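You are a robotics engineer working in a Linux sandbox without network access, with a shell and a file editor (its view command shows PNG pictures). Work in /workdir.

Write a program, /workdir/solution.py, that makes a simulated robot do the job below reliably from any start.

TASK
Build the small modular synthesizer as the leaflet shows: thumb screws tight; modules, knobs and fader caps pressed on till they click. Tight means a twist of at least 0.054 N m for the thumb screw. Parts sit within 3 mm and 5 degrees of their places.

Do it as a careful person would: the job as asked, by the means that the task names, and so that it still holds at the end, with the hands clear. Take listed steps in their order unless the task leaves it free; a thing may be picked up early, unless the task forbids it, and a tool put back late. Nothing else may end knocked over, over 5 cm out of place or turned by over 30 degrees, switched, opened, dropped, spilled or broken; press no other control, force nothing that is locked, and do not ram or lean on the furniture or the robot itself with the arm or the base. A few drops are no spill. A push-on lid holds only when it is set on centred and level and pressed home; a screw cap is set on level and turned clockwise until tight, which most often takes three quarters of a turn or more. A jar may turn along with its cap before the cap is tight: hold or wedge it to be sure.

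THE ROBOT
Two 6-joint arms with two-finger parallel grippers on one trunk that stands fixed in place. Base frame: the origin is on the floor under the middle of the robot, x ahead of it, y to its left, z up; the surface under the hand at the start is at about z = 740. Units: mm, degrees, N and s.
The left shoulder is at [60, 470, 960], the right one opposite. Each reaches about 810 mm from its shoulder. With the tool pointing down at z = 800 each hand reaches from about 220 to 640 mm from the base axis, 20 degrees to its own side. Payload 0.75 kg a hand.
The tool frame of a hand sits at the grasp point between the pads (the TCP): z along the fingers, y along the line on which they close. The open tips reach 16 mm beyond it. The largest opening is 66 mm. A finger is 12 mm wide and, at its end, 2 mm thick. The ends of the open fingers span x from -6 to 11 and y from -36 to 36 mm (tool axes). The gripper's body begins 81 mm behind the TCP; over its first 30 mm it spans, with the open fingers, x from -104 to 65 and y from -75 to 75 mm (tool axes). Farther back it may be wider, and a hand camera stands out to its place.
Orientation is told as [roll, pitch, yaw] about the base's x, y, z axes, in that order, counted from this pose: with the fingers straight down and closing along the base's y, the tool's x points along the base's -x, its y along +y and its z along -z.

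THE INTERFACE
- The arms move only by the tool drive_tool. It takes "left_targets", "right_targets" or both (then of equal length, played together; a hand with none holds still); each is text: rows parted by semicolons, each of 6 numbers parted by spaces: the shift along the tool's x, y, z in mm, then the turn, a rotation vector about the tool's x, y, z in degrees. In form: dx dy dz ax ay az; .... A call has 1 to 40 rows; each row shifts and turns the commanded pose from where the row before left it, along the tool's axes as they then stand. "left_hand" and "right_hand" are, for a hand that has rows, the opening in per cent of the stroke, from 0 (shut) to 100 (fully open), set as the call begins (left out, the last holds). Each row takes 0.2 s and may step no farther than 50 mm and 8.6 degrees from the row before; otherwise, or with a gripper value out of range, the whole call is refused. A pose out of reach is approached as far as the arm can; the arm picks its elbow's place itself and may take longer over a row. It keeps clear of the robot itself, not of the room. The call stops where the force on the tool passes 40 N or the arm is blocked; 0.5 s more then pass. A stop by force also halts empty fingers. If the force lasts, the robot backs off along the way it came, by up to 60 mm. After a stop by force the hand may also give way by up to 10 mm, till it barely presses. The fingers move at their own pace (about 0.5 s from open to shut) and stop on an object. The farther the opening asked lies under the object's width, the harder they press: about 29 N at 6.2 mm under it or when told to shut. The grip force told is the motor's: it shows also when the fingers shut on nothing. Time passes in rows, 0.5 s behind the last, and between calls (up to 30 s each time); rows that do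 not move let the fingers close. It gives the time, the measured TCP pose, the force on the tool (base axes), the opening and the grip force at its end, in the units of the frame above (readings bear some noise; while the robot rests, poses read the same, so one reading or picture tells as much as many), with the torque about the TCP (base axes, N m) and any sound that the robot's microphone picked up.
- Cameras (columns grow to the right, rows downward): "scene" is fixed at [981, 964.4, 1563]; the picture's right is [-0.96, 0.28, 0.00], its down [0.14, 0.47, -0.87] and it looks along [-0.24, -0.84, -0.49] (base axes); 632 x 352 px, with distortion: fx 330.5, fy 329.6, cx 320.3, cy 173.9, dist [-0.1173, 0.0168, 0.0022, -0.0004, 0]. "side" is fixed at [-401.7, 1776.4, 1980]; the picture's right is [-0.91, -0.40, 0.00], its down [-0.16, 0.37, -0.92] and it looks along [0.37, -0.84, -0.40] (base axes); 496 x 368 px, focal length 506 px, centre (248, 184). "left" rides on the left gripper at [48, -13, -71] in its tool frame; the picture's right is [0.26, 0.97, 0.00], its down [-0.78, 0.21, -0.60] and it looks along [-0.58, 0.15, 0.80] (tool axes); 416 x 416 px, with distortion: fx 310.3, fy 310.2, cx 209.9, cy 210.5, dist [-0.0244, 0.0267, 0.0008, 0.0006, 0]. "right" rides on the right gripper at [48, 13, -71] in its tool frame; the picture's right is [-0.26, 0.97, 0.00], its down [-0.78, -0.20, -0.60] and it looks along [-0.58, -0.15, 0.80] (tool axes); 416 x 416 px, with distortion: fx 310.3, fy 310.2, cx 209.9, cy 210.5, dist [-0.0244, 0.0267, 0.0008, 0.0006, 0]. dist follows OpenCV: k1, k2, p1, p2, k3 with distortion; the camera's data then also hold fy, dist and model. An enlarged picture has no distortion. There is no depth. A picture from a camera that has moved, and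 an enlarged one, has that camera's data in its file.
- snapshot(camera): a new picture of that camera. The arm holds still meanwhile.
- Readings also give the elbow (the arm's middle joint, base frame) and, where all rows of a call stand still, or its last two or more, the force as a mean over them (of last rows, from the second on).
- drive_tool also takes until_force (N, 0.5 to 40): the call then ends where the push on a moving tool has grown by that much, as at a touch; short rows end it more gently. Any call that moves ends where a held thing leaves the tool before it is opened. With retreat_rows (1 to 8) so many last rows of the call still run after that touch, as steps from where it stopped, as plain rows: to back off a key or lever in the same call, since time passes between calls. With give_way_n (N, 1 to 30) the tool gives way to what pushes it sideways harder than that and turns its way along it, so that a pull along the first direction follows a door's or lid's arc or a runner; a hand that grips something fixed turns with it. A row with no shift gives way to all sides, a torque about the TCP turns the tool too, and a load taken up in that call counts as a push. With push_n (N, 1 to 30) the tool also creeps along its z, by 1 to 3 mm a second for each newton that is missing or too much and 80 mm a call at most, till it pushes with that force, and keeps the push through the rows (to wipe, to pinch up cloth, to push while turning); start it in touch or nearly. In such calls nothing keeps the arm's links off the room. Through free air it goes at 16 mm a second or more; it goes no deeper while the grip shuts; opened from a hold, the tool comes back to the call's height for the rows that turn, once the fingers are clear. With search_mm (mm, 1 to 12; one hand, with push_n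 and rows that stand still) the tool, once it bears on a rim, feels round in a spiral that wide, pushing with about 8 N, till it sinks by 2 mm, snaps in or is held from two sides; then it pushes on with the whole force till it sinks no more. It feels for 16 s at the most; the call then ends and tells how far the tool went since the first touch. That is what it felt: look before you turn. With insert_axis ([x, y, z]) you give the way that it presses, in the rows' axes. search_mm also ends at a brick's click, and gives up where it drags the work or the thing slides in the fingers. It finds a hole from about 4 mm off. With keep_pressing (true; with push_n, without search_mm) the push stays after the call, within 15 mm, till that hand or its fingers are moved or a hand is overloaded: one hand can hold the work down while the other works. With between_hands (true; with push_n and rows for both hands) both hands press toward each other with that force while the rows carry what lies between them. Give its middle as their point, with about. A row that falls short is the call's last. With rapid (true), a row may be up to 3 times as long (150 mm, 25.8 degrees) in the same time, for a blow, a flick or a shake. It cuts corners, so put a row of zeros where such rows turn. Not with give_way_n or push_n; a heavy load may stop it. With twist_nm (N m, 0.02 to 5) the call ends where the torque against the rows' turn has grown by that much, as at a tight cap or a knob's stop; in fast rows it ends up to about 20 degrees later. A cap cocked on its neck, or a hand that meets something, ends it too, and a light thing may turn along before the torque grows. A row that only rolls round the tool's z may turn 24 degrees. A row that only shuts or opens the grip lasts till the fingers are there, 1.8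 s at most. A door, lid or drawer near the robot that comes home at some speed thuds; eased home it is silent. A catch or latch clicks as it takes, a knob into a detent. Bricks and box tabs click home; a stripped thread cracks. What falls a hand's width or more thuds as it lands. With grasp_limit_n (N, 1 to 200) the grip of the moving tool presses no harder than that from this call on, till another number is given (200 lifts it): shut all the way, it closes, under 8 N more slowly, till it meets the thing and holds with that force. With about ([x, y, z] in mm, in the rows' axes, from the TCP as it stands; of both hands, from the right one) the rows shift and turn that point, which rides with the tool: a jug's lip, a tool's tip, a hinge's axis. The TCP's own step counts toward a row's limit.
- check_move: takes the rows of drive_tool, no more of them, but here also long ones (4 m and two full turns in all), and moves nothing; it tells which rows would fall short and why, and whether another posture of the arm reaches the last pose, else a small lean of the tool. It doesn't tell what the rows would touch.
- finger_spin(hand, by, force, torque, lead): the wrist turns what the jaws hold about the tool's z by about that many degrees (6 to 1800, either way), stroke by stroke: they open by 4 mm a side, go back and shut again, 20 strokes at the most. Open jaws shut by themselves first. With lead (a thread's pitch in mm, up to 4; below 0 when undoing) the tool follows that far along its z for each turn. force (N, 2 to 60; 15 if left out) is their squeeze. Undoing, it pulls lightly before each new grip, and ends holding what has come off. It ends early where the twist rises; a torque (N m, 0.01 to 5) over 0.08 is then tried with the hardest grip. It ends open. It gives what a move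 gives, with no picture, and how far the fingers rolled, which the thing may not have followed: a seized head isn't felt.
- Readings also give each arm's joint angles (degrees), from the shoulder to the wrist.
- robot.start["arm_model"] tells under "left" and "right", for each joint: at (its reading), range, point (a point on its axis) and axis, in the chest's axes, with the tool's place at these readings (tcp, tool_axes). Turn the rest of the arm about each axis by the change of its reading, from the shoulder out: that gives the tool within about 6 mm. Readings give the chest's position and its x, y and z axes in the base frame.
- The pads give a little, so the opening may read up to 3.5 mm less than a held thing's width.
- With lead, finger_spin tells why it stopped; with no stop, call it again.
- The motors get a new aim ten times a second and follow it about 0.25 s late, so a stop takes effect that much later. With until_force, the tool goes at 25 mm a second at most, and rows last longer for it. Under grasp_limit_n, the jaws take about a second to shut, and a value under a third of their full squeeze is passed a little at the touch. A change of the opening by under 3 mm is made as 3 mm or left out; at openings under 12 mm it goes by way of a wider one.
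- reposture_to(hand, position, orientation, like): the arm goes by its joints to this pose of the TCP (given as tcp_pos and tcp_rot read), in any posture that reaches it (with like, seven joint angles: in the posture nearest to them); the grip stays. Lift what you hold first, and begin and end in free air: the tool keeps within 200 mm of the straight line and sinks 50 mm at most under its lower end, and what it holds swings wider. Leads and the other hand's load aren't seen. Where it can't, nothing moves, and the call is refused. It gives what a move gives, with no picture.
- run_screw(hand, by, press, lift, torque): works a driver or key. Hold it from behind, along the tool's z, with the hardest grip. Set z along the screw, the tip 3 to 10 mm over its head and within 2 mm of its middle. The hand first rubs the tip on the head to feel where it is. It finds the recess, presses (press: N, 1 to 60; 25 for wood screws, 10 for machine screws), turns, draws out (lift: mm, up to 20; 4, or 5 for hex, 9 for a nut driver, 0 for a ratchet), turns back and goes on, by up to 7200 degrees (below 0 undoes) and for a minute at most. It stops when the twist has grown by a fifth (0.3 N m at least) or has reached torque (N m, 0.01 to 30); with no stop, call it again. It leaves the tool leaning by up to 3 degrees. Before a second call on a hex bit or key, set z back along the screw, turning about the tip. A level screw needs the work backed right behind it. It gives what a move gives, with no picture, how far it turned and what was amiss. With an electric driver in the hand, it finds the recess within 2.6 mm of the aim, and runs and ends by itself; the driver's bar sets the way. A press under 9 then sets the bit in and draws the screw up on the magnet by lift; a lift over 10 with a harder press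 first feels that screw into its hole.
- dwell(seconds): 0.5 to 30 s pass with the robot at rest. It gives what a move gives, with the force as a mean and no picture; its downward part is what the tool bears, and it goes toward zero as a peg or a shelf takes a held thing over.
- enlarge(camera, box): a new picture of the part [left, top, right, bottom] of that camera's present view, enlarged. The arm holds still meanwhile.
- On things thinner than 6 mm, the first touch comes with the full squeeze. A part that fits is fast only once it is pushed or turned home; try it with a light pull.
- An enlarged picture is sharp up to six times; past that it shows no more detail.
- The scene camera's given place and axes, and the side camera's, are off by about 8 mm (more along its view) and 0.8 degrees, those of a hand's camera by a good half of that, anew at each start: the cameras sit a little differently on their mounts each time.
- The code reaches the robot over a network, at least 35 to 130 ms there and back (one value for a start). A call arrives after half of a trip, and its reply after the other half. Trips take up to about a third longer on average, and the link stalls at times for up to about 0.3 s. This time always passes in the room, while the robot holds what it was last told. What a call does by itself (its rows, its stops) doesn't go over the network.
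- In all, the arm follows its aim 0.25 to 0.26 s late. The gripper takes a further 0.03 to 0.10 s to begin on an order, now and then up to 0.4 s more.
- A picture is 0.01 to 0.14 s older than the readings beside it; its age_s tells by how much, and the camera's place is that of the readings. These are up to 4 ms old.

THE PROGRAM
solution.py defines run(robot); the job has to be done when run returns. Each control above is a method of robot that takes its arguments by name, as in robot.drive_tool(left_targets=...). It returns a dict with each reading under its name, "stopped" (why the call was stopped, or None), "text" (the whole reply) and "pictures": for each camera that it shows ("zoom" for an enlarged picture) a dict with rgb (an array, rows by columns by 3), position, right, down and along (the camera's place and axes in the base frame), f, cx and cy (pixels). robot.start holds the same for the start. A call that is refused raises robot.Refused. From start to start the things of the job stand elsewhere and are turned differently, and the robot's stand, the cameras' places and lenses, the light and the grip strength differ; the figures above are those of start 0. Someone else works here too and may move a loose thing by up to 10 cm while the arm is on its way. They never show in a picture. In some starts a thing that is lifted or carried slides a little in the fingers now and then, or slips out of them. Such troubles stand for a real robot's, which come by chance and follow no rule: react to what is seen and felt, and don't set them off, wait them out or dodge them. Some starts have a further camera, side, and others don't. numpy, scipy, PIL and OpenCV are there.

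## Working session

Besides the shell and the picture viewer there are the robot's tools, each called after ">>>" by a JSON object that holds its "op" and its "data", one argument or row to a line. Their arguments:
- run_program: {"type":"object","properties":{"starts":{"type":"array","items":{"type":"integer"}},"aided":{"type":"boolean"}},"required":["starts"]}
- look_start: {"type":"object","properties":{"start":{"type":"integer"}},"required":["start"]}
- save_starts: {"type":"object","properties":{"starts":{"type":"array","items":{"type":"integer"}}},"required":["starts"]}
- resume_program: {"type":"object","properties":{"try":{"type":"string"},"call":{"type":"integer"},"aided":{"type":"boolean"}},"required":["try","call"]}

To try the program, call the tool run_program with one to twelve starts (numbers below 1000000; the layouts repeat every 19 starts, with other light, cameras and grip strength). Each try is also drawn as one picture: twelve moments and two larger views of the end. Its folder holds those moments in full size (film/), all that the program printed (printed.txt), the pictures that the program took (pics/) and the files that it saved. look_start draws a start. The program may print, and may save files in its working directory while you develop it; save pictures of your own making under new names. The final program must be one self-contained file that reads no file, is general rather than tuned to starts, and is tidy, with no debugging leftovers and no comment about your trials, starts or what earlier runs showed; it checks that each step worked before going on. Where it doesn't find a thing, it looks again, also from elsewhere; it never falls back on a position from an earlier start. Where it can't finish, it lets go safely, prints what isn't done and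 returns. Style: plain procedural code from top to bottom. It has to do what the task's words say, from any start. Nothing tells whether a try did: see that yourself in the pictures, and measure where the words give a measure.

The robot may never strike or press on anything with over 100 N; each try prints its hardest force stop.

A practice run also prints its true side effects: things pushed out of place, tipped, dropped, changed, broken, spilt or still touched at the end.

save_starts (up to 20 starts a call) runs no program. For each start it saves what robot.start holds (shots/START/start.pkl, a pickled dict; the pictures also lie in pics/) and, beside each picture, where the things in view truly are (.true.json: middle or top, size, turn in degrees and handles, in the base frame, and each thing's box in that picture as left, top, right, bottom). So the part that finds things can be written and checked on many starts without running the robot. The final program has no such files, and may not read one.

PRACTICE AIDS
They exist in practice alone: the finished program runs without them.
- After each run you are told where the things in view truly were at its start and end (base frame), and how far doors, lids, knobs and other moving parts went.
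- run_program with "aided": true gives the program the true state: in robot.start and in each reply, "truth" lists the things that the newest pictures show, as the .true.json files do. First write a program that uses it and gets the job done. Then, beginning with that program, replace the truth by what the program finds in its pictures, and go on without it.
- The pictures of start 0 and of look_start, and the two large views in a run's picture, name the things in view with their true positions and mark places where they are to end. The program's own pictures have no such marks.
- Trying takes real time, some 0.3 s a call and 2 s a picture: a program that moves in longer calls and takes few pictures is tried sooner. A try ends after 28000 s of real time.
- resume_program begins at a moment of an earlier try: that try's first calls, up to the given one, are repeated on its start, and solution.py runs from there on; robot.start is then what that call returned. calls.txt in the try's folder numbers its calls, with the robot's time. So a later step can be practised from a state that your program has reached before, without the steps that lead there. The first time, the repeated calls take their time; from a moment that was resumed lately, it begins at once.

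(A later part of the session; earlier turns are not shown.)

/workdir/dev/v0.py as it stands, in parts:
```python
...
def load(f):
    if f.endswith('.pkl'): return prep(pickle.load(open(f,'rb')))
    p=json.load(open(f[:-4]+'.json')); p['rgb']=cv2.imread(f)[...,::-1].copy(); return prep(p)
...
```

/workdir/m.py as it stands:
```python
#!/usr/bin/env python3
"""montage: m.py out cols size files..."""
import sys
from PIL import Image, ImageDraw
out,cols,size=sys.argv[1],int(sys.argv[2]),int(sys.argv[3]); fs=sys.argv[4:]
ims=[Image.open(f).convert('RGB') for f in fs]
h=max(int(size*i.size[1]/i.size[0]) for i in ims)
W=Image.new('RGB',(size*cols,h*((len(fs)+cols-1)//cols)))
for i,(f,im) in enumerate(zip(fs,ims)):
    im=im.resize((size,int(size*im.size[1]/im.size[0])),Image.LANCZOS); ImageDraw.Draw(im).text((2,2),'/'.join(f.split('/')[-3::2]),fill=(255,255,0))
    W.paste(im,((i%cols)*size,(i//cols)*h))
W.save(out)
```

```bash
cd /workdir; grep -a -B6 -A8 "pop" runs/041_start134/log.txt | cut -c1-150; f=runs/041_start149/log.txt; n=$(grep -an "go into the rack" $f | head -1 | cut -d: -f1); sed -n "$((n-75)),\$p" $f | grep -av "   \. \|  rel \|^ *[0-9.]* fits" | cut -c1-175 | head -90
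```

```text
1860.5    . r 2 [319.  -38.2 795.5] lag [ 0.02  0.33 -0.14 -0.13 -0.24  0.22] F [-2. -4.  2.] w 11.8 25.6
1860.5       rel [ 0.05 -0.39  6.8  -0.28  0.71  0.17]
1861.6    . r 2 [319.1 -38.1 795.4] lag [ 0.02  0.54 -0.07 -0.21 -0.37  0.33] F [-5. -7.  7.] w 11.8 25.4
1861.6       rel [-0.04 -0.26  6.67 -0.28  0.7   0.16]
1862.6    . r 2 [320.6 -36.3 794.4] lag [-0.13  0.87 -0.06  0.3   0.1  -0.39] F [-1. -1.  6.] w 11.8 25.4
1862.6       rel [-1.89  1.1   5.68  0.42  1.02 -0.16]
1863.7    . r 2 [320.5 -35.5 790.7] lag [-0.15  0.82  0.   -0.07  0.19 -0.13] F [-4. -5. 16.] w 11.8 25.2 heard: pop
1863.7       rel [-2.67  0.95  2.06  0.42  1.04  0.03]
1863.7 PECK screw [0. 0. 0.] [-2.67  0.95  2.06  0.42  1.04  0.03] [-4. -5. 16.]
1863.7 view 283 watch -1_finger:0.67 1_finger:0.55 -1_finger:0.27 1_finger:0.32 case:0.82 screw:0.76
1863.7        screw [319.5 -37.5 797. ] yaw 57.8 tilt 4.0 in tool [ 2.43 -0.14 -6.21] [ 0.1  -0.02 -0.99]
1865.0    . r 2 [320.6 -35.6 790.6] lag [ 0.01 -0.08  0.11  0.   -0.11  0.1 ] F [-1. -2. 11.] w 11.8 24.8
1866.3    . r 2 [320.7 -36.  788.2] lag [ 0.03 -0.32  0.05  0.02  0.07  0.07] F [0. 0. 5.] w 26.9 0.0
1868.0    . r 5 [320.7 -37.5 824.4] lag [ 0.07 -2.51 -0.28 -0.04  0.27  0.08] F [ 1.  1. -6.] w 26.9 0.0
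1868.0 view 284 watch -1_finger:0.67 1_finger:0.55 -1_finger:0.27 1_finger:0.32 case:0.87 screw:0.79
1216.3 PECK screw [-0.45 -1.11  0.  ] [-0.15 -1.34  9.36  0.21 -0.77 -0.72] [-5. -2.  9.]
1218.4 view 208 watch 1_finger:0.00 -1_finger:0.37 1_finger:0.28 case:0.91 board:0.90 blue_knob:0.94 white_knob:0.86 screw:0.97
1218.4        screw [ 427.2 -231.8  789.6] yaw 135.3 tilt 0.9 in tool [-0.4   0.08 -0.85] [-0.81 -0.   -0.59]
1223.6 PECK screw [ 1.85 -0.32  0.  ] [ 2.22 -0.02  9.47  0.54 -0.91 -0.46] [-4. -1.  9.]
1225.7 view 209 watch 1_finger:0.00 -1_finger:0.37 1_finger:0.28 case:0.83 board:0.88 blue_knob:0.91 white_knob:0.91 screw:0.98
1225.7        screw [ 428.5 -232.3  789.9] yaw 135.5 tilt 0.6 in tool [-0.41  0.09 -0.79] [-0.81  0.   -0.59]
1230.9 PECK screw [-2.59  1.93  0.  ] [-3.36  1.77  9.45 -0.12  0.25  0.07] [-8. -3.  9.]
1233.0 view 210 watch 1_finger:0.00 -1_finger:0.37 1_finger:0.28 case:0.80 board:0.94 blue_knob:0.93 white_knob:0.91 screw:0.98
1233.0        screw [ 428.3 -231.4  791.1] yaw 135.6 tilt 1.2 in tool [-0.46  0.03 -0.71] [-0.81  0.01 -0.59]
1238.2 PECK screw [ 2.1  -2.87  0.  ] [ 2.01 -2.72  9.47  0.03  0.15  0.  ] [-12.  -3.   8.]
1240.3 view 211 watch 1_finger:0.00 -1_finger:0.37 1_finger:0.28 case:0.83 board:0.90 blue_knob:0.88 white_knob:0.94 screw:0.95
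1240.3        screw [ 429.7 -231.7  790.1] yaw 135.8 tilt 0.7 in tool [-0.51  0.01 -0.63] [-0.81  0.   -0.58]
1248.2 PECK screw [-0.4   2.47  0.  ] [-1.29  2.21  9.41  0.69 -0.33 -0.44] [-5. -4.  8.]
1250.3 view 212 watch 1_finger:0.00 -1_finger:0.37 1_finger:0.28 case:0.83 board:0.82 blue_knob:0.95 white_knob:0.85 screw:0.95
1250.3        screw [ 428.5 -231.4  790.2] yaw 135.6 tilt 0.7 in tool [-0.55 -0.01 -0.56] [-0.81  0.   -0.58]
1259.5 PECK screw [-1.81 -0.72  0.  ] [-0.82  0.04  9.33  0.34 -0.3  -0.46] [ 1. -1. 13.]
1260.7 MISHAP the screw doesn't go into the rack
1270.2 view 213 watch 1_finger:0.00 -1_finger:0.37 1_finger:0.28 board:1.00 screw:0.81
1270.2        screw [ 284.8 -150.9  770.4] yaw 42.7 tilt 89.3 in tool [-0.73 -0.05 -0.97] [-0.8  0.  -0.6]
1271.5 LAID [-0.02 -1.59 12.55  0.55  0.34 -0.91]
1275.1 REFIT screw False 0.68 [0. 0. 0. 0. 0. 0.]
1275.1 view 214 watch 1_finger:0.00 -1_finger:0.37 1_finger:0.28 screw:0.21
1275.1        screw [ 279.7 -151.4  759.2] yaw 108.1 tilt 89.5 in tool [-30.12  -5.53  32.49] [-0.79  0.   -0.61]
1275.1 STEP 9 screw
1277.8 view 215 look 1_finger:0.00 -1_finger:0.37 1_finger:0.28
1280.5 view 216 look 1_finger:0.00 -1_finger:0.37 1_finger:0.28 case:1.00
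1286.5 view 218 look 1_finger:0.00 -1_finger:0.37 1_finger:0.28
1286.5 plan screw [ 278.4 -150.1  746.8] yaw 159.3 tilt 90.0 cost 8.4 checks 224 r [ 278. -150.  747.] lean 5/1 op 13 > r [ 280. -150.  747.] lean 5/0 op 13 > r [ 280. -150.  
1295.9 view 220 watch 1_finger:0.00 -1_finger:0.37 1_finger:0.28 screw:0.70
1295.9        screw [ 278.3 -150.7  746.5] yaw -160.6 tilt 90.4 in tool [ 2.18 -0.57 41.26] [-1.    0.02  0.09]
1303.5 GRIP screw 11.8 14 [ 0.94 -0.08 -0.32]
1303.5 REFIT screw False 0.79 [0. 0. 0. 0. 0. 0.]
1303.5 view 221 watch 1_finger:0.00 -1_finger:0.37 1_finger:0.28 screw:0.57
1303.5        screw [ 277.3 -150.4  746.3] yaw -119.7 tilt 92.1 in tool [-0.32 -0.02 -1.74] [-0.99  0.02  0.12]
1310.2 REFIT screw False 0.72 [0. 0. 0. 0. 0. 0.]
1310.2 view 222 watch 1_finger:0.00 -1_finger:0.37 1_finger:0.28 case:0.93 screw:0.55
1310.2        screw [ 278.  -150.1  769.9] yaw -64.1 tilt 88.6 in tool [-0.24  0.01 -1.6 ] [-1.    0.02  0.09]
1315.8 LAID [-0.04  0.55 -0.67 -0.9  -0.3   0.27]
1319.5 REFIT screw False 0.73 [0. 0. 0. 0. 0. 0.]
1319.5 view 223 watch 1_finger:0.00 -1_finger:0.37 1_finger:0.28 screw:0.00
1319.5        screw [ 280.2 -149.9  746.6] yaw 133.9 tilt 91.2 in tool [ 3.05 -3.12 44.61] [-0.99 -0.02  0.13]
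1319.5 plan screw [ 280.2 -149.9  746.8] yaw -151.3 tilt 90.0 cost 6.3 checks 27 r [ 280. -150.  747.] lean 45/0 op 4 > r [ 425. -375.  770.] lean 45/0 op 13 > r [ 425. -375. 
1326.9 view 224 watch 1_finger:0.00 -1_finger:0.37 1_finger:0.28 case:0.92
1326.9        screw [ 281.3 -150.1  746.5] yaw -22.4 tilt 90.5 in tool [32.28 -1.61 28.42] [ 0.71 -0.05 -0.7 ]
1334.2 GRIP screw 11.8 14 [-2.26 -1.42 -1.17]
1334.2 view 225 watch 1_finger:0.00 -1_finger:0.37 1_finger:0.28
1334.2        screw [ 282.9 -148.5  746.4] yaw 137.8 tilt 88.8 in tool [ 0.97 -0.06 -1.13] [ 0.69  0.   -0.72]
1342.4 view 226 watch 1_finger:0.00 -1_finger:0.37 1_finger:0.28 board:0.92 red_knob:0.76 yellow_knob:0.75 screw:0.90 screw:0.96
1342.4        screw [ 423.8 -376.6  805.8] yaw -75.5 tilt 2.1 in tool [-1.16  0.1  -1.35] [ 0.72 -0.01 -0.69]
1343.8 view 227 watch 1_finger:0.00 -1_finger:0.37 1_finger:0.28 board:0.97 red_knob:0.72 yellow_knob:0.68 screw:0.90 screw:0.87
1343.8        screw [ 421.6 -376.   787.6] yaw -75.6 tilt 1.9 in tool [-1.58  0.11 -1.19] [ 0.74 -0.02 -0.68]
1348.7 PECK screw [0. 0. 0.] [ 1.1   0.61  9.07  0.29 -0.23 -0.42] [-7.  1. 14.]
1350.8 view 228 watch 1_finger:0.00 -1_finger:0.37 1_finger:0.28 board:0.90 red_knob:0.74 yellow_knob:0.70 screw:0.79 screw:0.92
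1350.8        screw [ 423.7 -377.5  789.8] yaw -75.4 tilt 0.5 in tool [-1.69  0.1  -0.96] [ 0.74 -0.02 -0.67]
1356.1 PECK screw [0. 0. 0.] [-0.8   0.28  8.42 -0.2  -0.14 -0.15] [-5.  1.  8.]
1358.3 view 229 watch 1_finger:0.00 -1_finger:0.37 1_finger:0.28 board:0.95 red_knob:0.74 yellow_knob:0.70 screw:0.86 screw:0.94
1358.3        screw [ 424.3 -377.3  791.1] yaw -75.1 tilt 0.4 in tool [-1.78  0.08 -0.7 ] [ 0.74 -0.02 -0.68]
1367.2 PECK screw [0. 0. 0.] [ 0.78 -0.43 -1.24  0.52 -0.93 -0.57] [-6.  0. 11.]
1367.2 view 230 watch 1_finger:0.00 -1_finger:0.37 1_finger:0.28 board:1.00 red_knob:0.66 yellow_knob:0.73 screw:0.84 screw:0.90
1367.2        screw [ 425.5 -377.5  768.6] yaw -75.9 tilt 1.4 in tool [-1.96  0.08 -0.49] [ 0.74 -0.03 -0.67]
1371.0 view 231 watch 1_finger:0.00 -1_finger:0.37 1_finger:0.28 board:0.95 red_knob:0.58 screw:0.87 screw:1.00
1371.0        screw [ 425.  -376.7  768.2] yaw -75.7 tilt 9.3 in tool [-34.68  -0.84  30.54] [ 0.63  0.06 -0.78]
1371.0 plan screw [ 425.  -376.7  768.2] yaw -75.5 tilt 0.0 cost 0.0 checks 20 r [ 425. -377.  768.] lean 0/0 op 13 > r [321. -14. 795.] lean 0/0 op 13
1377.8 view 232 watch 1_finger:0.00 -1_finger:0.37 1_finger:0.28 board:0.89 screw:0.81 screw:0.89 screw:0.87
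1377.8        screw [ 425.5 -377.2  768.2] yaw 89.5 tilt 1.8 in tool [ 0.    0.3  40.53] [ 0.03 -0.02 -1.  ]
1387.0 GRIP screw 12.4 14 [0.45 0.03 0.56]
1387.0 view 233 watch 1_finger:0.00 -1_finger:0.37 1_finger:0.28 board:0.89 screw:0.88 screw:0.95
1387.0        screw [ 425.2 -377.1  768.5] yaw 89.7 tilt 3.1 in tool [-0.15 -0.1  -4.74] [ 0.06 -0.01 -1.  ]
1391.8 view 234 watch 1_finger:0.00 -1_finger:0.37 1_finger:0.28 case:0.90 screw:0.87
1391.8        screw [319.6 -16.8 831. ] yaw -5.9 tilt 3.1 in tool [ 0.11 -0.17 -4.7 ] [ 0.   -0.01 -1.  ]
1393.2 view 235 watch 1_finger:0.00 -1_finger:0.37 1_finger:0.28 case:0.94 screw:0.86
1393.2        screw [321.3 -12.9 818.3] yaw -6.2 tilt 0.9 in tool [ 0.07 -0.19 -4.65] [-0.   -0.01 -1.  ]
1404.1 PECK screw [0. 0. 0.] [ 0.41  0.26  2.47 -0.15  0.29 -0.15] [ -6. -14.  15.]
1404.1 view 236 watch 1_finger:0.00 -1_finger:0.37 1_finger:0.28 case:0.98 screw:0.92
1404.1        screw [321.2 -15.1 798.1] yaw -6.3 tilt 1.8 in tool [-0.19 -0.26 -5.07] [-0.03 -0.01 -1.  ]
1408.1 view 237 watch 1_finger:0.00 -1_finger:0.37 1_finger:0.28 case:0.97 screw:0.91
1408.1        screw [320.5 -15.2 799.1] yaw -6.0 tilt 2.1 in tool [ 0.2   1.2  34.56] [-0.01  0.02 -1.  ]
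1408.1 LEFT screw [ 0.02 -0.3   4.39 -1.35 -1.54  0.  ] False
1414.1 view 238 watch 1_finger:0.00 -1_finger:0.37 1_finger:0.28 case:0.89 screw:0.67
1414.1        case [376.3  -1.  739.7] yaw -80.9 tilt 0.1 in tool [51.36 11.08 96.49] [ 0.01 -0.01 -1.  ]
1418.9 view 239 watch 1_finger:0.00 -1_finger:0.37 1_finger:0.28 case:0.92 screw:0.56
1418.9        case [375.7  -1.4 739.6] yaw -81.0 tilt 0.1 in tool [45.77 24.4  53.5 ] [ 0.02  0.01 -1.  ]
1427.5 STROKE right 159.0 0 11.9 [ 0.19  0.24  4.26 -3.19  0.42 74.97]
1432.0 view 240 watch 1_finger:0.00 -1_finger:0.37 1_finger:0.28 case:0.95 screw:0.59
1432.0        case [375.   -1.3 739.5] yaw -80.1 tilt 0.1 in tool [48.14 25.01 51.89] [ 0.    0.01 -1.  ]
1442.8 STROKE right 159.0 0 11.9 [ 0.02  0.19  3.64 -3.17  0.37 74.97]
1447.3 view 241 watch 1_finger:0.00 -1_finger:0.37 1_finger:0.28 case:0.95 screw:0.56
1447.3        case [374.1  -2.3 739.4] yaw -79.9 tilt 0.2 in tool [51.91 24.59 50.77] [-0.02  0.02 -1.  ]
1453.9 STROKE right 159.0 0 11.9 [-0.1   0.17  3.01 -3.17  0.32 74.97]
1458.4 view 242 watch 1_finger:0.00 -1_finger:0.37 1_finger:0.28 case:0.95 screw:0.49
```

```bash
cd /workdir; python3 - <<'EOF'
import pickle,sys,os
os.environ['DEVLOG']='/dev/null'
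import solution
sys.modules['__main__'].__dict__.update({k:v for k,v in vars(solution).items() if k=='Record'})
for s in (134,135,140,146,147):
    o=[]
    for k in range(3,21):
        try: w,_=pickle.load(open(f'runs/041_start{s}/cp_s{k}.pkl','rb')); o.append(w.clicks)
        except Exception as e: o.append(str(e)[:30])
    print(s,o)
EOF
grep -a "STEP\|heard" runs/041_start134/log.txt | sed 's/ \. .*F /F /' | awk '$1>1600' | head -24; ls -la runs/041_start134/calls.pkl
```

```text
134 [1, 1, 1, 1, 1, 0, 0, 0, 0, -1, 1, 1, 1, 1, 1, 1, 1, 1]
135 [1, 1, 1, 1, 1, 0, 0, 0, 0, 0, 1, 1, 1, 1, 1, 1, 1, 1]
140 [1, 1, 1, 1, 1, 0, 0, 0, 0, 0, 1, 1, 1, 1, 1, 1, 1, 1]
146 [1, 1, 1, 1, 1, 0, 0, 0, 0, 0, 1, 1, 1, 1, 1, 1, 1, 1]
147 [1, 1, 1, 1, 1, 0, 0, 0, 0, 0, 1, 1, 1, 1, 1, 1, 1, 1]
1742.7 STEP 11 screw
1863.7   F [-4. -5. 16.] w 11.8 25.2 heard: pop
2005.6 STEP 12 red knob
2067.4   F [-4.  5. 16.] w 0.0 19.6 heard: snap
2070.1 STEP 13 red knob
2117.6   F [ 2.  5. 16.] w 16.2 24.9 heard: snap
2122.0 STEP 14 blue knob
2195.0 STEP 14 blue knob
2223.7 STEP 14 blue knob
2267.7   F [ 2. -3. 16.] w 0.0 19.6 heard: snap
2270.4 STEP 15 blue knob
2342.8   F [ 2. -3. 12.] w 0.0 19.4 heard: snap
2345.4 STEP 16 yellow knob
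2401.4   F [-5.  6. 23.] w 0.0 20.0 heard: snap
2404.0 STEP 17 white knob
2496.6   F [ 0. -0. 15.] w 17.0 25.3 heard: snap
2500.6 STEP 18 cap
2558.7 STEP 18 cap
2601.4 STEP 18 cap
2652.4   F [ 4.  4. 19.] w 11.4 25.1 heard: snap
2656.5 STEP 19 cap
2745.9 STEP 19 cap
2784.2 STEP 19 cap
2824.1   F [-3. -5. 15.] w 17.6 25.1 heard: snap
-rw-r--r-- 1 agent agent 106123532 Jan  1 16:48 runs/041_start134/calls.pkl
```

```bash
cd /workdir; f=runs/041_start149/log.txt; n=$(grep -an "grasp of the screw failed" $f | head -1 | cut -d: -f1); sed -n "$((n-70)),\$p" $f | grep -av "   \. \|  rel \|^ *[0-9.]* fits\| look " | sed 's/-\?1_finger:[0-9.]* //g' | cut -c1-230 | head -48; echo ...; grep -a "GRIP" $f | tail -10
```

```text
1507.5 view 246 watch case:0.95 screw:0.56
1507.5        case [372.3  -3.1 739.2] yaw -79.2 tilt 0.4 in tool [49.07 22.75 53.44] [-0.01  0.02 -1.  ]
1513.0 STROKE right -123.0 1 12.1 [-0.09  0.34  0.55 -3.09  0.28 74.97]
1515.2 view 247 watch case:0.96 screw:0.63
1515.2        case [372.1  -3.5 739.1] yaw -79.3 tilt 0.4 in tool [52.84 26.44 52.52] [-0.02  0.02 -1.  ]
1520.7 STROKE right -121.0 1 12.1 [-0.18  0.3   0.29 -3.06  0.21 74.97]
1523.4 CHECKPOINT s10 call 1178
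1523.4 STEP 10 screw
1523.4 plan screw [ 452.  -339.6  756.2] yaw 30.4 tilt 90.0 cost 12.4 checks 774 r [ 452. -340.  756.] lean 15/15 op 4 > r [ 280. -150.  747.] lean 5/0 op 7 > r [ 280. -150.  747.] lean 25/0 op 13 > r [ 425. -377.  770.] lean 65/0
1534.9 view 248 watch board:0.97 screw:0.88
1534.9        screw [ 452.  -340.   756.1] yaw -151.3 tilt 91.0 in tool [ 5.43 -2.85 42.76] [-0.99 -0.1   0.08]
1542.2 GRIP screw 12.4 14 [-0.25 -0.94  1.16]
1542.2 view 249 watch board:0.87 screw:0.73
1542.2        screw [ 452.8 -339.5  755.6] yaw -159.8 tilt 88.4 in tool [ 0.63 -0.16 -3.18] [-1.    0.03  0.06]
1547.1 REFIT screw False 0.81 [0. 0. 0. 0. 0. 0.]
1547.1 view 250 watch screw:0.46
1547.1        screw [ 277.6 -151.6  769.4] yaw 119.6 tilt 80.6 in tool [-0.8  -0.11 -1.9 ] [-0.99  0.02 -0.1 ]
1553.1 LAID [-0.31 -0.44 -2.61 -0.02  0.65  0.15]
1556.6 REFIT screw False 0.78 [0. 0. 0. 0. 0. 0.]
1556.6 view 251 watch screw:0.00
1556.6        screw [ 280.  -151.1  744.8] yaw 145.3 tilt 88.8 in tool [-0.68 -0.64 42.42] [-0.99  0.02 -0.11]
1556.6 plan screw [ 280.  -151.1  746.8] yaw -149.7 tilt 90.0 cost 8.1 checks 243 r [ 280. -151.  747.] lean 25/1 op 7 > r [ 423. -378.  770.] lean 65/0 op 13 > r [ 423. -378.  770.] lean 0/0 op 13 > r [327. -67. 794.] lean 0/-0 o
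1562.0 view 252 watch screw:0.79
1562.0        screw [ 279.9 -151.7  746.7] yaw 157.9 tilt 89.3 in tool [-18.71   0.74  36.41] [-0.9  -0.01 -0.44]
1571.2 GRIP screw 20.8 14 [ -1.    -2.89 -16.09]
1571.2 MISHAP the grasp of the screw failed
1575.6 STEP 10 screw
1583.8 plan screw [ 279.5 -151.3  746.8] yaw -151.4 tilt 90.0 cost 8.2 checks 248 r [ 280. -151.  747.] lean 25/0 op 7 > r [ 423. -378.  770.] lean 65/0 op 13 > r [ 423. -378.  770.] lean 0/0 op 13 > r [327. -67. 794.] lean 0/-0 o
1592.4 view 258 watch 1_finger:0.28
1592.4        screw [ 279.7 -151.5  746.8] yaw 123.9 tilt 88.4 in tool [-17.76   0.79  41.7 ] [-0.89  0.06 -0.44]
1601.8 GRIP screw 20.6 14 [  0.57   1.46 -19.39]
1601.8 MISHAP the grasp of the screw failed
1606.2 STEP 10 screw
1614.3 plan screw [ 280.2 -150.9  746.8] yaw 27.9 tilt 90.0 cost 8.2 checks 255 r [ 280. -151.  747.] lean 25/-1 op 7 > r [ 423. -378.  770.] lean 65/0 op 13 > r [ 423. -378.  770.] lean 0/0 op 13 > r [327. -67. 794.] lean 0/-0 op
1622.9 view 264 watch 1_finger:0.28
1622.9        screw [ 280.1 -151.6  746.6] yaw 103.2 tilt 87.8 in tool [-18.13   1.15  41.44] [-0.89  0.02 -0.45]
1632.2 GRIP screw 20.9 14 [  0.56  -0.29 -18.06]
1632.2 MISHAP the grasp of the screw failed
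1636.9 STEP 10 screw
1645.2 plan screw [ 280.  -150.9  746.8] yaw -152.5 tilt 90.0 cost 8.2 checks 256 r [ 280. -151.  747.] lean 25/0 op 7 > r [ 423. -377.  770.] lean 65/0 op 13 > r [ 423. -377.  770.] lean 0/0 op 13 > r [327. -67. 794.] lean 0/-0 o
1653.8 view 270 watch screw:0.94
1653.8        screw [ 280.2 -150.9  746.6] yaw 124.0 tilt 87.5 in tool [-17.63   0.19  40.84] [-0.89  0.03 -0.46]
1664.1 GRIP screw 21.5 14 [  0.86   1.15 -16.13]
1664.1 MISHAP the grasp of the screw failed
1668.4 STEP 10 screw
1677.2 plan screw [ 280.1 -150.8  746.8] yaw 27.9 tilt 90.0 cost 8.2 checks 255 r [ 280. -151.  747.] lean 25/-0 op 7 > r [ 423. -377.  770.] lean 65/0 op 13 > r [ 423. -377.  770.] lean 0/0 op 13 > r [327. -67. 794.] lean 0/-0 op
1685.8 view 276 watch 1_finger:0.28
1685.8        screw [ 280.1 -151.5  746.6] yaw 109.2 tilt 87.7 in tool [-20.57   1.31  43.32] [-0.89  0.02 -0.46]
...
1571.2 GRIP screw 20.8 14 [ -1.    -2.89 -16.09]
1601.8 GRIP screw 20.6 14 [  0.57   1.46 -19.39]
1632.2 GRIP screw 20.9 14 [  0.56  -0.29 -18.06]
1664.1 GRIP screw 21.5 14 [  0.86   1.15 -16.13]
1695.0 GRIP screw 21.0 14 [  0.83   1.19 -17.94]
1725.2 GRIP screw 20.9 14 [  0.33   1.51 -18.52]
1756.2 GRIP screw 21.4 14 [  0.62   1.88 -17.74]
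1787.4 GRIP screw 21.1 14 [  0.03   1.71 -18.28]
1817.9 GRIP screw 20.6 14 [  1.02   1.16 -17.1 ]
1845.1 GRIP screw 21.0 14 [ -0.13  -0.74 -16.3 ]
```

```bash
cd /workdir; f=runs/041_start149/log.txt; awk '$1>=1556.6 && $1<=1576' $f | grep -a "   \. " | cut -c1-130; grep -a "CHECKPOINT" $f | tail -1; grep -a CHECKPOINT runs/041_start134/log.txt | sed -n 12,14p; python3 m.py /tmp/a.png 3 520 runs/041_start149/v252.jpg runs/041_start149/v25[3-7].jpg; cat src/70_plan.py
```

```text
1556.6    . r 5 [ 278.4 -148.6  787.2] lag [-0.15 -1.45 -0.31 -0.15  0.26  0.18] F [-0.  0. -6.] w 20.8 0.0
1561.2    . r 4 [ 278.5 -150.7  825.6] lag [-0.05  0.74 -0.62 -0.44  0.45  0.38] F [-3. -9.  0.] w 20.8 0.0
1562.0    . r 1 [ 281.5 -152.2  787.5] lag [-0.3   0.12  0.48  0.39 -0.32 -0.04] F [0. 2. 3.] w 20.8 0.0
1563.2    . r 3 [ 280.7 -154.7  772.9] lag [ 0.06  0.03  0.01  0.08 -0.14  0.15] F [-1. -2.  4.] w 20.8 0.1
1564.2    . r 2 [ 279.8 -155.1  763.5] lag [ 0.05  0.09  0.04  0.08 -0.74 -0.28] F [-4. -6.  4.] w 20.8 0.2
1565.1    . r 2 [ 281.3 -149.4  761.4] lag [ 0.04  0.63  0.06 -0.09  0.36  0.22] F [-1. -0.  3.] w 20.8 0.1
1565.9    . r 2 [ 281.3 -149.5  761.4] lag [ 0.04  0.65  0.05 -0.07  0.6   0.39] F [-2. -3.  3.] w 20.8 0.1 right hand out of reac
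1566.7    . r 2 [ 281.3 -149.5  761.4] lag [ 0.    0.63  0.   -0.    0.6   0.38] F [-2. -3.  3.] w 20.8 0.1 right hand out of reac
1567.4    . r 2 [ 281.4 -149.5  761.4] lag [0.01 0.63 0.   0.   0.6  0.38] F [-2. -2.  3.] w 20.8 0.0 right hand out of reach, app
1568.2    . r 3 [ 281.4 -149.6  761.3] lag [ 0.    1.7  -0.01 -0.26 -0.58  0.78] F [-0. -3.  3.] w 20.8 0.0 right hand out of reac
1568.9    . r 3 [ 281.4 -149.6  761.1] lag [-0.    2.59  0.02 -0.42 -1.45  1.14] F [-2. -2.  2.] w 20.8 0.1 right hand out of reac
1569.7    . r 3 [ 281.4 -149.6  761.1] lag [ 0.    2.61  0.   -0.42 -1.42  1.13] F [-1. -2.  2.] w 20.8 0.1 right hand out of reac
1570.5    . r 3 [ 281.4 -149.6  761. ] lag [ 0.    2.6  -0.01 -0.41 -1.42  1.13] F [-1. -2.  3.] w 20.8 0.0 right hand out of reac
1571.2    . r 3 [ 281.3 -149.6  761. ] lag [-0.01  2.58 -0.   -0.39 -1.42  1.15] F [-2. -2.  2.] w 20.8 0.1 right hand out of reac
1572.0    . l 1 [315.6 448.9 953.3] lag [ 0.   -0.01 -0.41  0.07  0.01 -0.01] F [ 6. -1.  1.] w 65.6 0.2
1572.7    . r 1 [ 281.3 -149.7  760.7] lag [-0.01 -0.03 -0.    0.02  0.02  0.03] F [-1. -2.  2.] w 20.8 0.1
1573.9    . r 2 [ 281.3 -149.8  760.7] lag [-0.01 -0.04 -0.01  0.02  0.03  0.02] F [-1. -2.  3.] w 29.8 0.2
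1575.6    . r 6 [ 282.4 -148.8  810.6] lag [ 0.03 -1.55 -0.18  0.24  0.13 -0.4 ] F [ 2.  3. -6.] w 29.8 0.0
1523.4 CHECKPOINT s10 call 1178
1742.7 CHECKPOINT s11 call 1286
2005.6 CHECKPOINT s12 call 1472
2070.1 CHECKPOINT s13 call 1520
# ---------------------------------------------------------------- planning grasps

def grasps_of(family):
    """The ways to pinch a thing: the tool's poses in the thing's axes, the widths held and what each way costs."""
    along_x, along_y, along_z, leans, rows = about(2, 90), UPRIGHT, about(0, (90, -90)), range(-180, 180, 10), []
    pinches = {  # the closing line, the width, the place of the fingertips, their depth beyond it, the leans, the cost
        'module': [(about(2, yaw), 10.4, (0, 53, 9), 3, range(-50, 51, 10), 0) for yaw in (0, 180)],
        'cheek': [(along_x, 16, (0, y, z), 0, leans, abs(y) / 40) for y in range(-60, 61, 20) for z in (15, 9, -9)]
        + [(line, 46, (0, y, 0), 2, leans, abs(y) / 20) for line in along_z for y in range(-30, 31, 15)],
        'screw': [(along_y, 14, (0, 0, 0), depth, (0, *range(-175, 180, 10)), cost) for depth, cost in ((4, 0), (2, 0.3))]
        + [(along_y, 3, (0, 0, -14.5), 3.5, (-120, -110, -100, 100, 110, 120), 1.5)]
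        + [(line, 24, (0, 0, -6), 3.5, (0,), 3) for line in along_z],
        'knob': [(along_y, 18, (0, 0, 0), depth, leans, cost) for depth, cost in ((3, 0), (1.5, 0.3))]
        + [(line, 16, (0, 0, 0), 3, (0,), 1) for line in along_z],
        'cap': [(line, width, (0, 0, 0), depth, leans, cost) for line, width in zip((along_x, along_y, *along_z), (12, 18, 16, 16))
                for depth, cost in ((2.5, 0), (0.5, 0.2), (-1.5, 0.5))],
    }
    for line, width, place, depth, angles, cost in pinches[family]:
        rows += [(pose(line @ about(1, lean) @ POINTING_DOWN, place) @ pose(at=depth * Z - TIP), width, cost) for lean in angles]
    return Record(**dict(zip(('poses', 'widths', 'costs'), map(np.array, zip(*rows)))))


def twins(family):
    """The turns about its own axis that leave a thing as it was."""
    return pose(about(2, np.arange(0, 360, {'screw': 15, 'knob': 15, 'cap': 180, 'cheek': 180}.get(family, 360))))


def way_out(T):
    """The direction, as nearly up as the fingers allow, in which the tool comes and goes."""
    return unit(Z - T[2, 1] * T[:3, 1])


def surroundings(but=()):
    """The shapes and poses of the things on the table and of the robot's body."""
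    things = known_things([world.left.tool, world.right.tool, *but])
    return [(thing.shape, placed(thing)) for thing in things] + [(ROBOT_BODY, pose())]


def best_opening(arm, scene, T, width):
    """The clearance of the hand on its way to a grasp, and the opening that gives it."""
    way = shifted(T, np.array([[0], [7], [20], [45]]) * way_out(T))
    return max((min(room(arm, scene, way, width + extra).min(), 4), width + extra) for extra in (4, 7, 13))


def reach_costs(tools, lean_cost):
    """What poses of the tool cost each arm. Leaning and strained postures cost more."""
    lean = angle_between(tools[..., :3, 2], -Z)
    cost = np.where(lean > 75, np.inf, lean_cost * (lean / 45) ** 2)
    return np.array([cost + 1.5 * strain(angles_for(arm, tools)) + 0.5 * strain(angles_for(arm, shifted(tools, 40 * Z)))
                     for arm in world.arms])


def station(thing, T, grasps, lean_cost=1.0, rolls=(0,), cost=0):
    """A pose of a thing, with what each grasp costs each arm there. Collisions are only looked for later."""
    rolled = pose(at=TIP) @ pose(about(0, rolls)) @ pose(at=-TIP)
    tools = ((T @ twins(thing.family))[:, None, None] @ grasps.poses @ rolled[:, None]).reshape(-1, len(grasps.poses), 4, 4)
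    cost = cost + (tools[..., 2, 1] / 0.35) ** 2 + grasps.costs / 2 + np.resize(np.abs(rolls) / 8, len(tools))[:, None]
    cost[apply(tools, HAND_BODY['corners'].reshape(-1, 3))[..., 2].min(-1) < TABLE_TOP] = np.inf
    return Record(pose=T, tools=tools, costs=cost + reach_costs(tools, lean_cost), openings={}, scene=None)


def free_spots(scene, size):
    """Places on the table to set a thing down: a roomy one for each arm, and one between them that may be narrow."""
    spots = np.insert(grid(np.arange(250, 540, 15), np.arange(-420, 421, 15)).reshape(-1, 2), 2, TABLE_TOP + 5, 1)
    gaps = np.minimum(clearance(scene, spots, size + 80), spots[:, 0] - world.edge + 20)
    reach = np.array([np.maximum(abs(norm(spots[:, :2] - arm.shoulder[:2, 3], axis=1) - 430) - 80, 0) for arm in world.arms])
    left, right = 0.4 * reach + 600 * (reach > 100)
    return [spots[np.argmax(gaps - far - 500 * (gaps < need + 12))] - 5 * Z
            for far, need in ((left, size), (right, size), (0.8 * reach.max(0), min(size, 25)))]


def free_rack_holes():
    boards = [placed(thing) for thing in known_things() if thing.family == 'board']
    others = scenery([(thing.shape, placed(thing)) for thing in known_things() if thing.family != 'board'])
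    return [hole for T in boards for hole in apply(T, RACK_HOLES) if clearance(others, hole + 8 * Z) > 10]


def way_stations(thing, grasps):
    """The poses in which a thing can be left to be grasped anew."""
    rests = {'cheek': [(UPRIGHT, 23, 0), (ON_SIDE, 8, 0), (ON_END, 70, 1), (ON_END.T, 70, 1)], 'module': [(about(0, 8), 22.2, 2)],
             'screw': [(ON_SIDE, 7, 0)]}.get(thing.family, [(R, height, 0) for R, height, _ in RESTS[thing.family][1:]])
    scene, outside = scenery(surroundings([thing, world.table])), skin(thing.shape['corners'], 15)
    poses = [(pose(about(2, yaw) @ R, spot + height * Z), cost) for spot in free_spots(scene, extent(thing)) for R, height, cost in rests
             for yaw in range(0, 360 // len(twins(thing.family)) if abs(R[2, 2]) > 0.9 else 360, 30)]
    stations = [station(thing, T, grasps, cost=cost) for T, cost in poses
                if clearance(scene, apply(T, outside)).min() > 10 and apply(T, outside)[:, 0].min() > world.edge]
    for hole in free_rack_holes() if thing.family == 'screw' else ():
        stations.append(station(thing, pose(at=hole + 8.5 * Z), grasps, cost=0.5))
        stations[-1].costs += 1.5 * (stations[-1].tools[..., 2, 0] < -0.5)  # from the hand's low side the camera judges a hole badly
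    return stations


def plan(thing, goal):
    """The first carry of the cheapest series, three at most, that brings a thing to its goal; or None."""
    grasps, around = grasps_of(thing.family), surroundings([thing])
    stations = [station(thing, placed(thing), grasps, rolls=(0,) if thing.family in ('screw', 'knob') else (0, -8, 8, -16, 16, -24, 24)),
                station(thing, goal, grasps, 6.0), *way_stations(thing, grasps)]
    costs = np.array([one.costs.min(1).ravel() for one in stations])
    for _ in range(4000):
        to_go = [costs[1]]  # for each arm and grasp, with the thing in hand and 0, 1 or 2 stops ahead
        for _ in range(2):
            to_go.append(np.min(costs[2:] + np.min(costs[2:] + to_go[-1], 1, keepdims=True) + 2, 0, initial=np.inf))
        stops = np.argmin([np.min(costs[0] + ahead) for ahead in to_go])
        if np.min(costs[0] + to_go[stops]) == np.inf:
            break
        steps, at = [], 0
        for left in range(stops, -1, -1):
            hold = np.argmin(costs[at] + to_go[left])
            then = 2 + np.argmin(costs[2:, hold] + np.min(costs[2:] + to_go[left - 1], 1)) if left else 1
            steps, at = steps + [(at, hold), (then, hold)], then
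        ends = []
        for at, hold in steps:
            one, (side, grasp) = stations[at], divmod(hold, len(grasps.poses))
            key = side, one.costs[side, :, grasp].argmin(), grasp
            if key in one.openings:
                ends.append(Record(arm=world.arms[side], tool=one.tools[key[1:]], opening=one.openings[key], target=one.pose,
                                   grasp=grasps.poses[grasp], width=grasps.widths[grasp]))
                continue
            one.scene = one.scene or scenery(around + [(thing.shape, one.pose)])
            gap, one.openings[key] = best_opening(world.arms[side], one.scene, one.tools[key[1:]], grasps.widths[grasp])
            one.costs[key] += np.inf if gap < 0.4 else 0.5 * max(3 - gap, 0) ** 2 + 3 * max(1.8 - gap, 0)
            costs[at] = one.costs.min(1).ravel()
        if len(ends) == len(steps):
            log_plan(thing, ends, np.min(costs[0] + to_go[stops]), sum(len(one.openings) for one in stations))  # dev
            return Record(**{**vars(ends[0]), 'target': ends[1].tool @ inv(ends[1].grasp), 'release': ends[1].opening, 'final': stops == 0})
    return None
```

View /tmp/a.png

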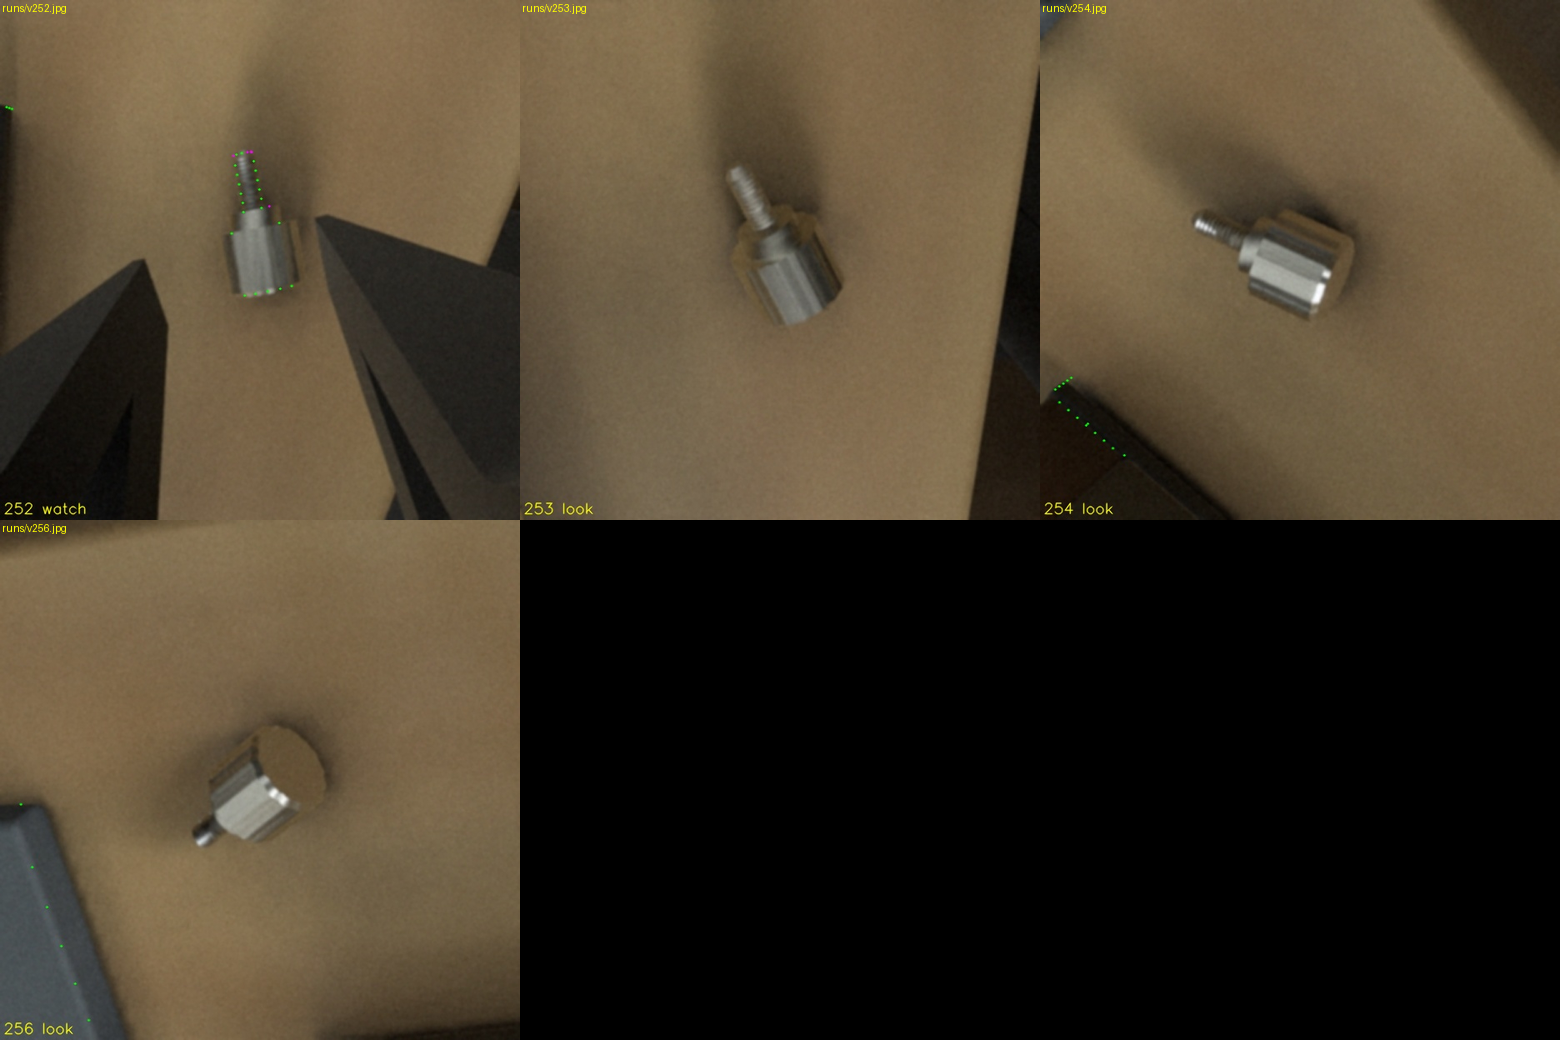

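```bash
cd /workdir; f=runs/041_start149/log.txt; grep -a "out of reach" $f | sed 's/.*w [0-9.]* [0-9.]* //' | sed 's/[0-9.]\+/N/g' | sort | uniq -c | sort -rn | head -5; grep -a "out of reach" $f | sed -n '1p;5p' | cut -c90-420; grep -ac "out of reach" runs/0{31,32,41}_*/log.txt | grep -v ":0"; grep -n "def strain" -A12 src/*.py | cut -d- -f3-; grep -n "^LIMITS\|^RANGE\|^ROBOT_BODY\|^HAND_BODY\|^JOINT" -A2 src/*.py | cut -c1-230; python3 - <<'EOF'
import pickle,numpy as np
f=open('runs/041_start149/calls.pkl','rb'); st=pickle.load(f)
print([j['range'] for j in st['arm_model']['right']['joints']] if 'joints' in st['arm_model']['right'] else str(st['arm_model']['right'])[:900])
while True:
    try: n,kw,r=pickle.load(f)
    except EOFError: break
    if 1561<r.get('time',0)<1568 and n=='drive_tool': print(r['time'],r['right_joint angles'],r['right_tcp_pos'],r['right_tcp_rot'],r['right_elbow'])
EOF
```

```text
     80 right hand out of reach, approached as far as the arm can: row N (row N: the arm would meet the robot's body; short by N mm and N degrees)
3.  3.] w 20.8 0.1 right hand out of reach, approached as far as the arm can: row 1 (row 1: the arm would meet the robot's body; short by 4.0 mm and 1.0 degrees)
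2.  2.] w 20.8 0.1 right hand out of reach, approached as far as the arm can: row 1 (row 1: the arm would meet the robot's body; short by 10.0 mm and 1.0 degrees)
runs/031_start76/log.txt:4
runs/031_start78/log.txt:1
runs/031_start84/log.txt:1
runs/031_start87/log.txt:5
runs/032_start105/log.txt:3
runs/032_start108/log.txt:1
runs/032_start109/log.txt:6
runs/032_start97/log.txt:14
runs/041_start147/log.txt:15
runs/041_start149/log.txt:80
src/55_paths.py:50:def strain(q, limit=1.0):
    """How awkward postures are: 0 in the middle of the joints' ranges, infinite beyond what is usable."""
    usable = np.array([[-110, -60, 24, -125, 13, -168], [110, 67, 165, 125, 116, 168]])
    easy = np.array([[-90, -30, 55, -60, 28, -140], [90, 55, 150, 60, 98, 140]])
    beyond = np.maximum(np.maximum((easy[0] - q) / (easy[0] - usable[0]), (q - easy[1]) / (usable[1] - easy[1])), 0)
    return np.where(np.all(beyond <= limit, -1), np.sum(beyond ** 2, -1), np.inf)


def way_is_clear(arm, scene, corners, opening):
    """Whether the hand and its load keep off everything, more so the farther they are from the path's ends."""
    path = tool_at(arm, np.array(spaced(corners, 20)))
    gaps = room(arm, scene, path, opening)
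    if arm.holds:
src/55_paths.py:4:ROBOT_BODY = shape([box('black', (-250, 162), (-630, 630), (780, 845), None)]
src/55_paths.py-5-                   + [rod('black', 60, 470 * s, 105, (833, 1010), None) for s in SIGNS])
src/55_paths.py:6:HAND_BODY = shape([box('finger', (-27, 27), (-75, 75), (-130, -81), None), box('finger', (-104, 66), (-28, 28), (-135, -70), None),
src/55_paths.py-7-                   box('finger', (-35, 35), (-35, 35), (-235, -130), None)])
src/55_paths.py-8-
{'at': [11.48, 0.82, 0.0, 87.89, 0.12, 92.14, 11.31], 'range': [[-175.0, 175.0], [-104.0, 70.0], [0.0, 0.0], [2.0, 178.0], [-175.0, 175.0], [-105.0, 126.0], [-175.0, 175.0]], 'point': [[60.0, -470.0, -48.0], [60.0, -470.0, 0.0], [60.0, -470.0, 0.0], [122.5, -457.3, 299.1], [318.5, -417.5, 303.7], [416.5, -397.6, 305.9], [414.9, -397.7, 201.2]], 'axis': [[0.0, 0.0, 1.0], [-0.199, 0.98, 0.0], [0.0, 0.0, 0.0], [-0.199, 0.98, 0.0], [0.9798, 0.1989, 0.0227], [-0.199, 0.98, 0.0021], [-0.0149, -0.0009, -0.9999]], 'slides': [False, False, False, False, False, False, False], 'tcp': [413.6, -397.8, 106.2], 'tool_axes': [[-0.9999, -0.0022, 0.0141], [-0.0022, 1.0, -0.0008], [-0.0141, -0.0009, -0.9999]]}
1561.2 [67.0, 26.0, 0.0, 100.9, -16.0, 67.7, -43.1] [254.7, -141.4, 835.8] [1.2, 20.0, 118.2] [131.8, -300.2, 1203.9]
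1562.0 [66.9, 31.0, 0.0, 101.5, -17.6, 63.1, -40.6] [257.6, -143.1, 797.3] [1.0, 21.2, 117.8] [141.1, -281.0, 1186.0]
1563.2 [66.8, 33.0, 0.0, 101.6, -17.6, 61.8, -39.4] [257.1, -145.7, 782.6] [1.5, 21.5, 117.1] [143.9, -274.1, 1178.9]
1564.2 [66.8, 34.3, 0.0, 101.6, -17.6, 60.8, -38.6] [256.4, -146.0, 773.2] [1.6, 21.6, 116.6] [146.0, -269.0, 1174.0]
1565.1 [66.8, 34.3, 0.0, 101.6, -17.7, 59.2, -39.1] [257.9, -140.5, 771.6] [0.7, 20.4, 117.0] [146.0, -269.0, 1174.0]
1565.9 [66.8, 34.3, 0.0, 101.6, -17.7, 59.2, -39.1] [257.9, -140.6, 771.6] [0.7, 20.4, 117.0] [146.0, -269.0, 1174.0]
1566.7 [66.8, 34.3, 0.0, 101.6, -17.7, 59.2, -39.1] [257.9, -140.6, 771.5] [0.7, 20.4, 117.0] [146.0, -269.0, 1174.0]
1567.4 [66.8, 34.3, 0.0, 101.6, -17.7, 59.2, -39.1] [258.0, -140.6, 771.5] [0.7, 20.4, 117.0] [146.0, -269.0, 1174.0]
```

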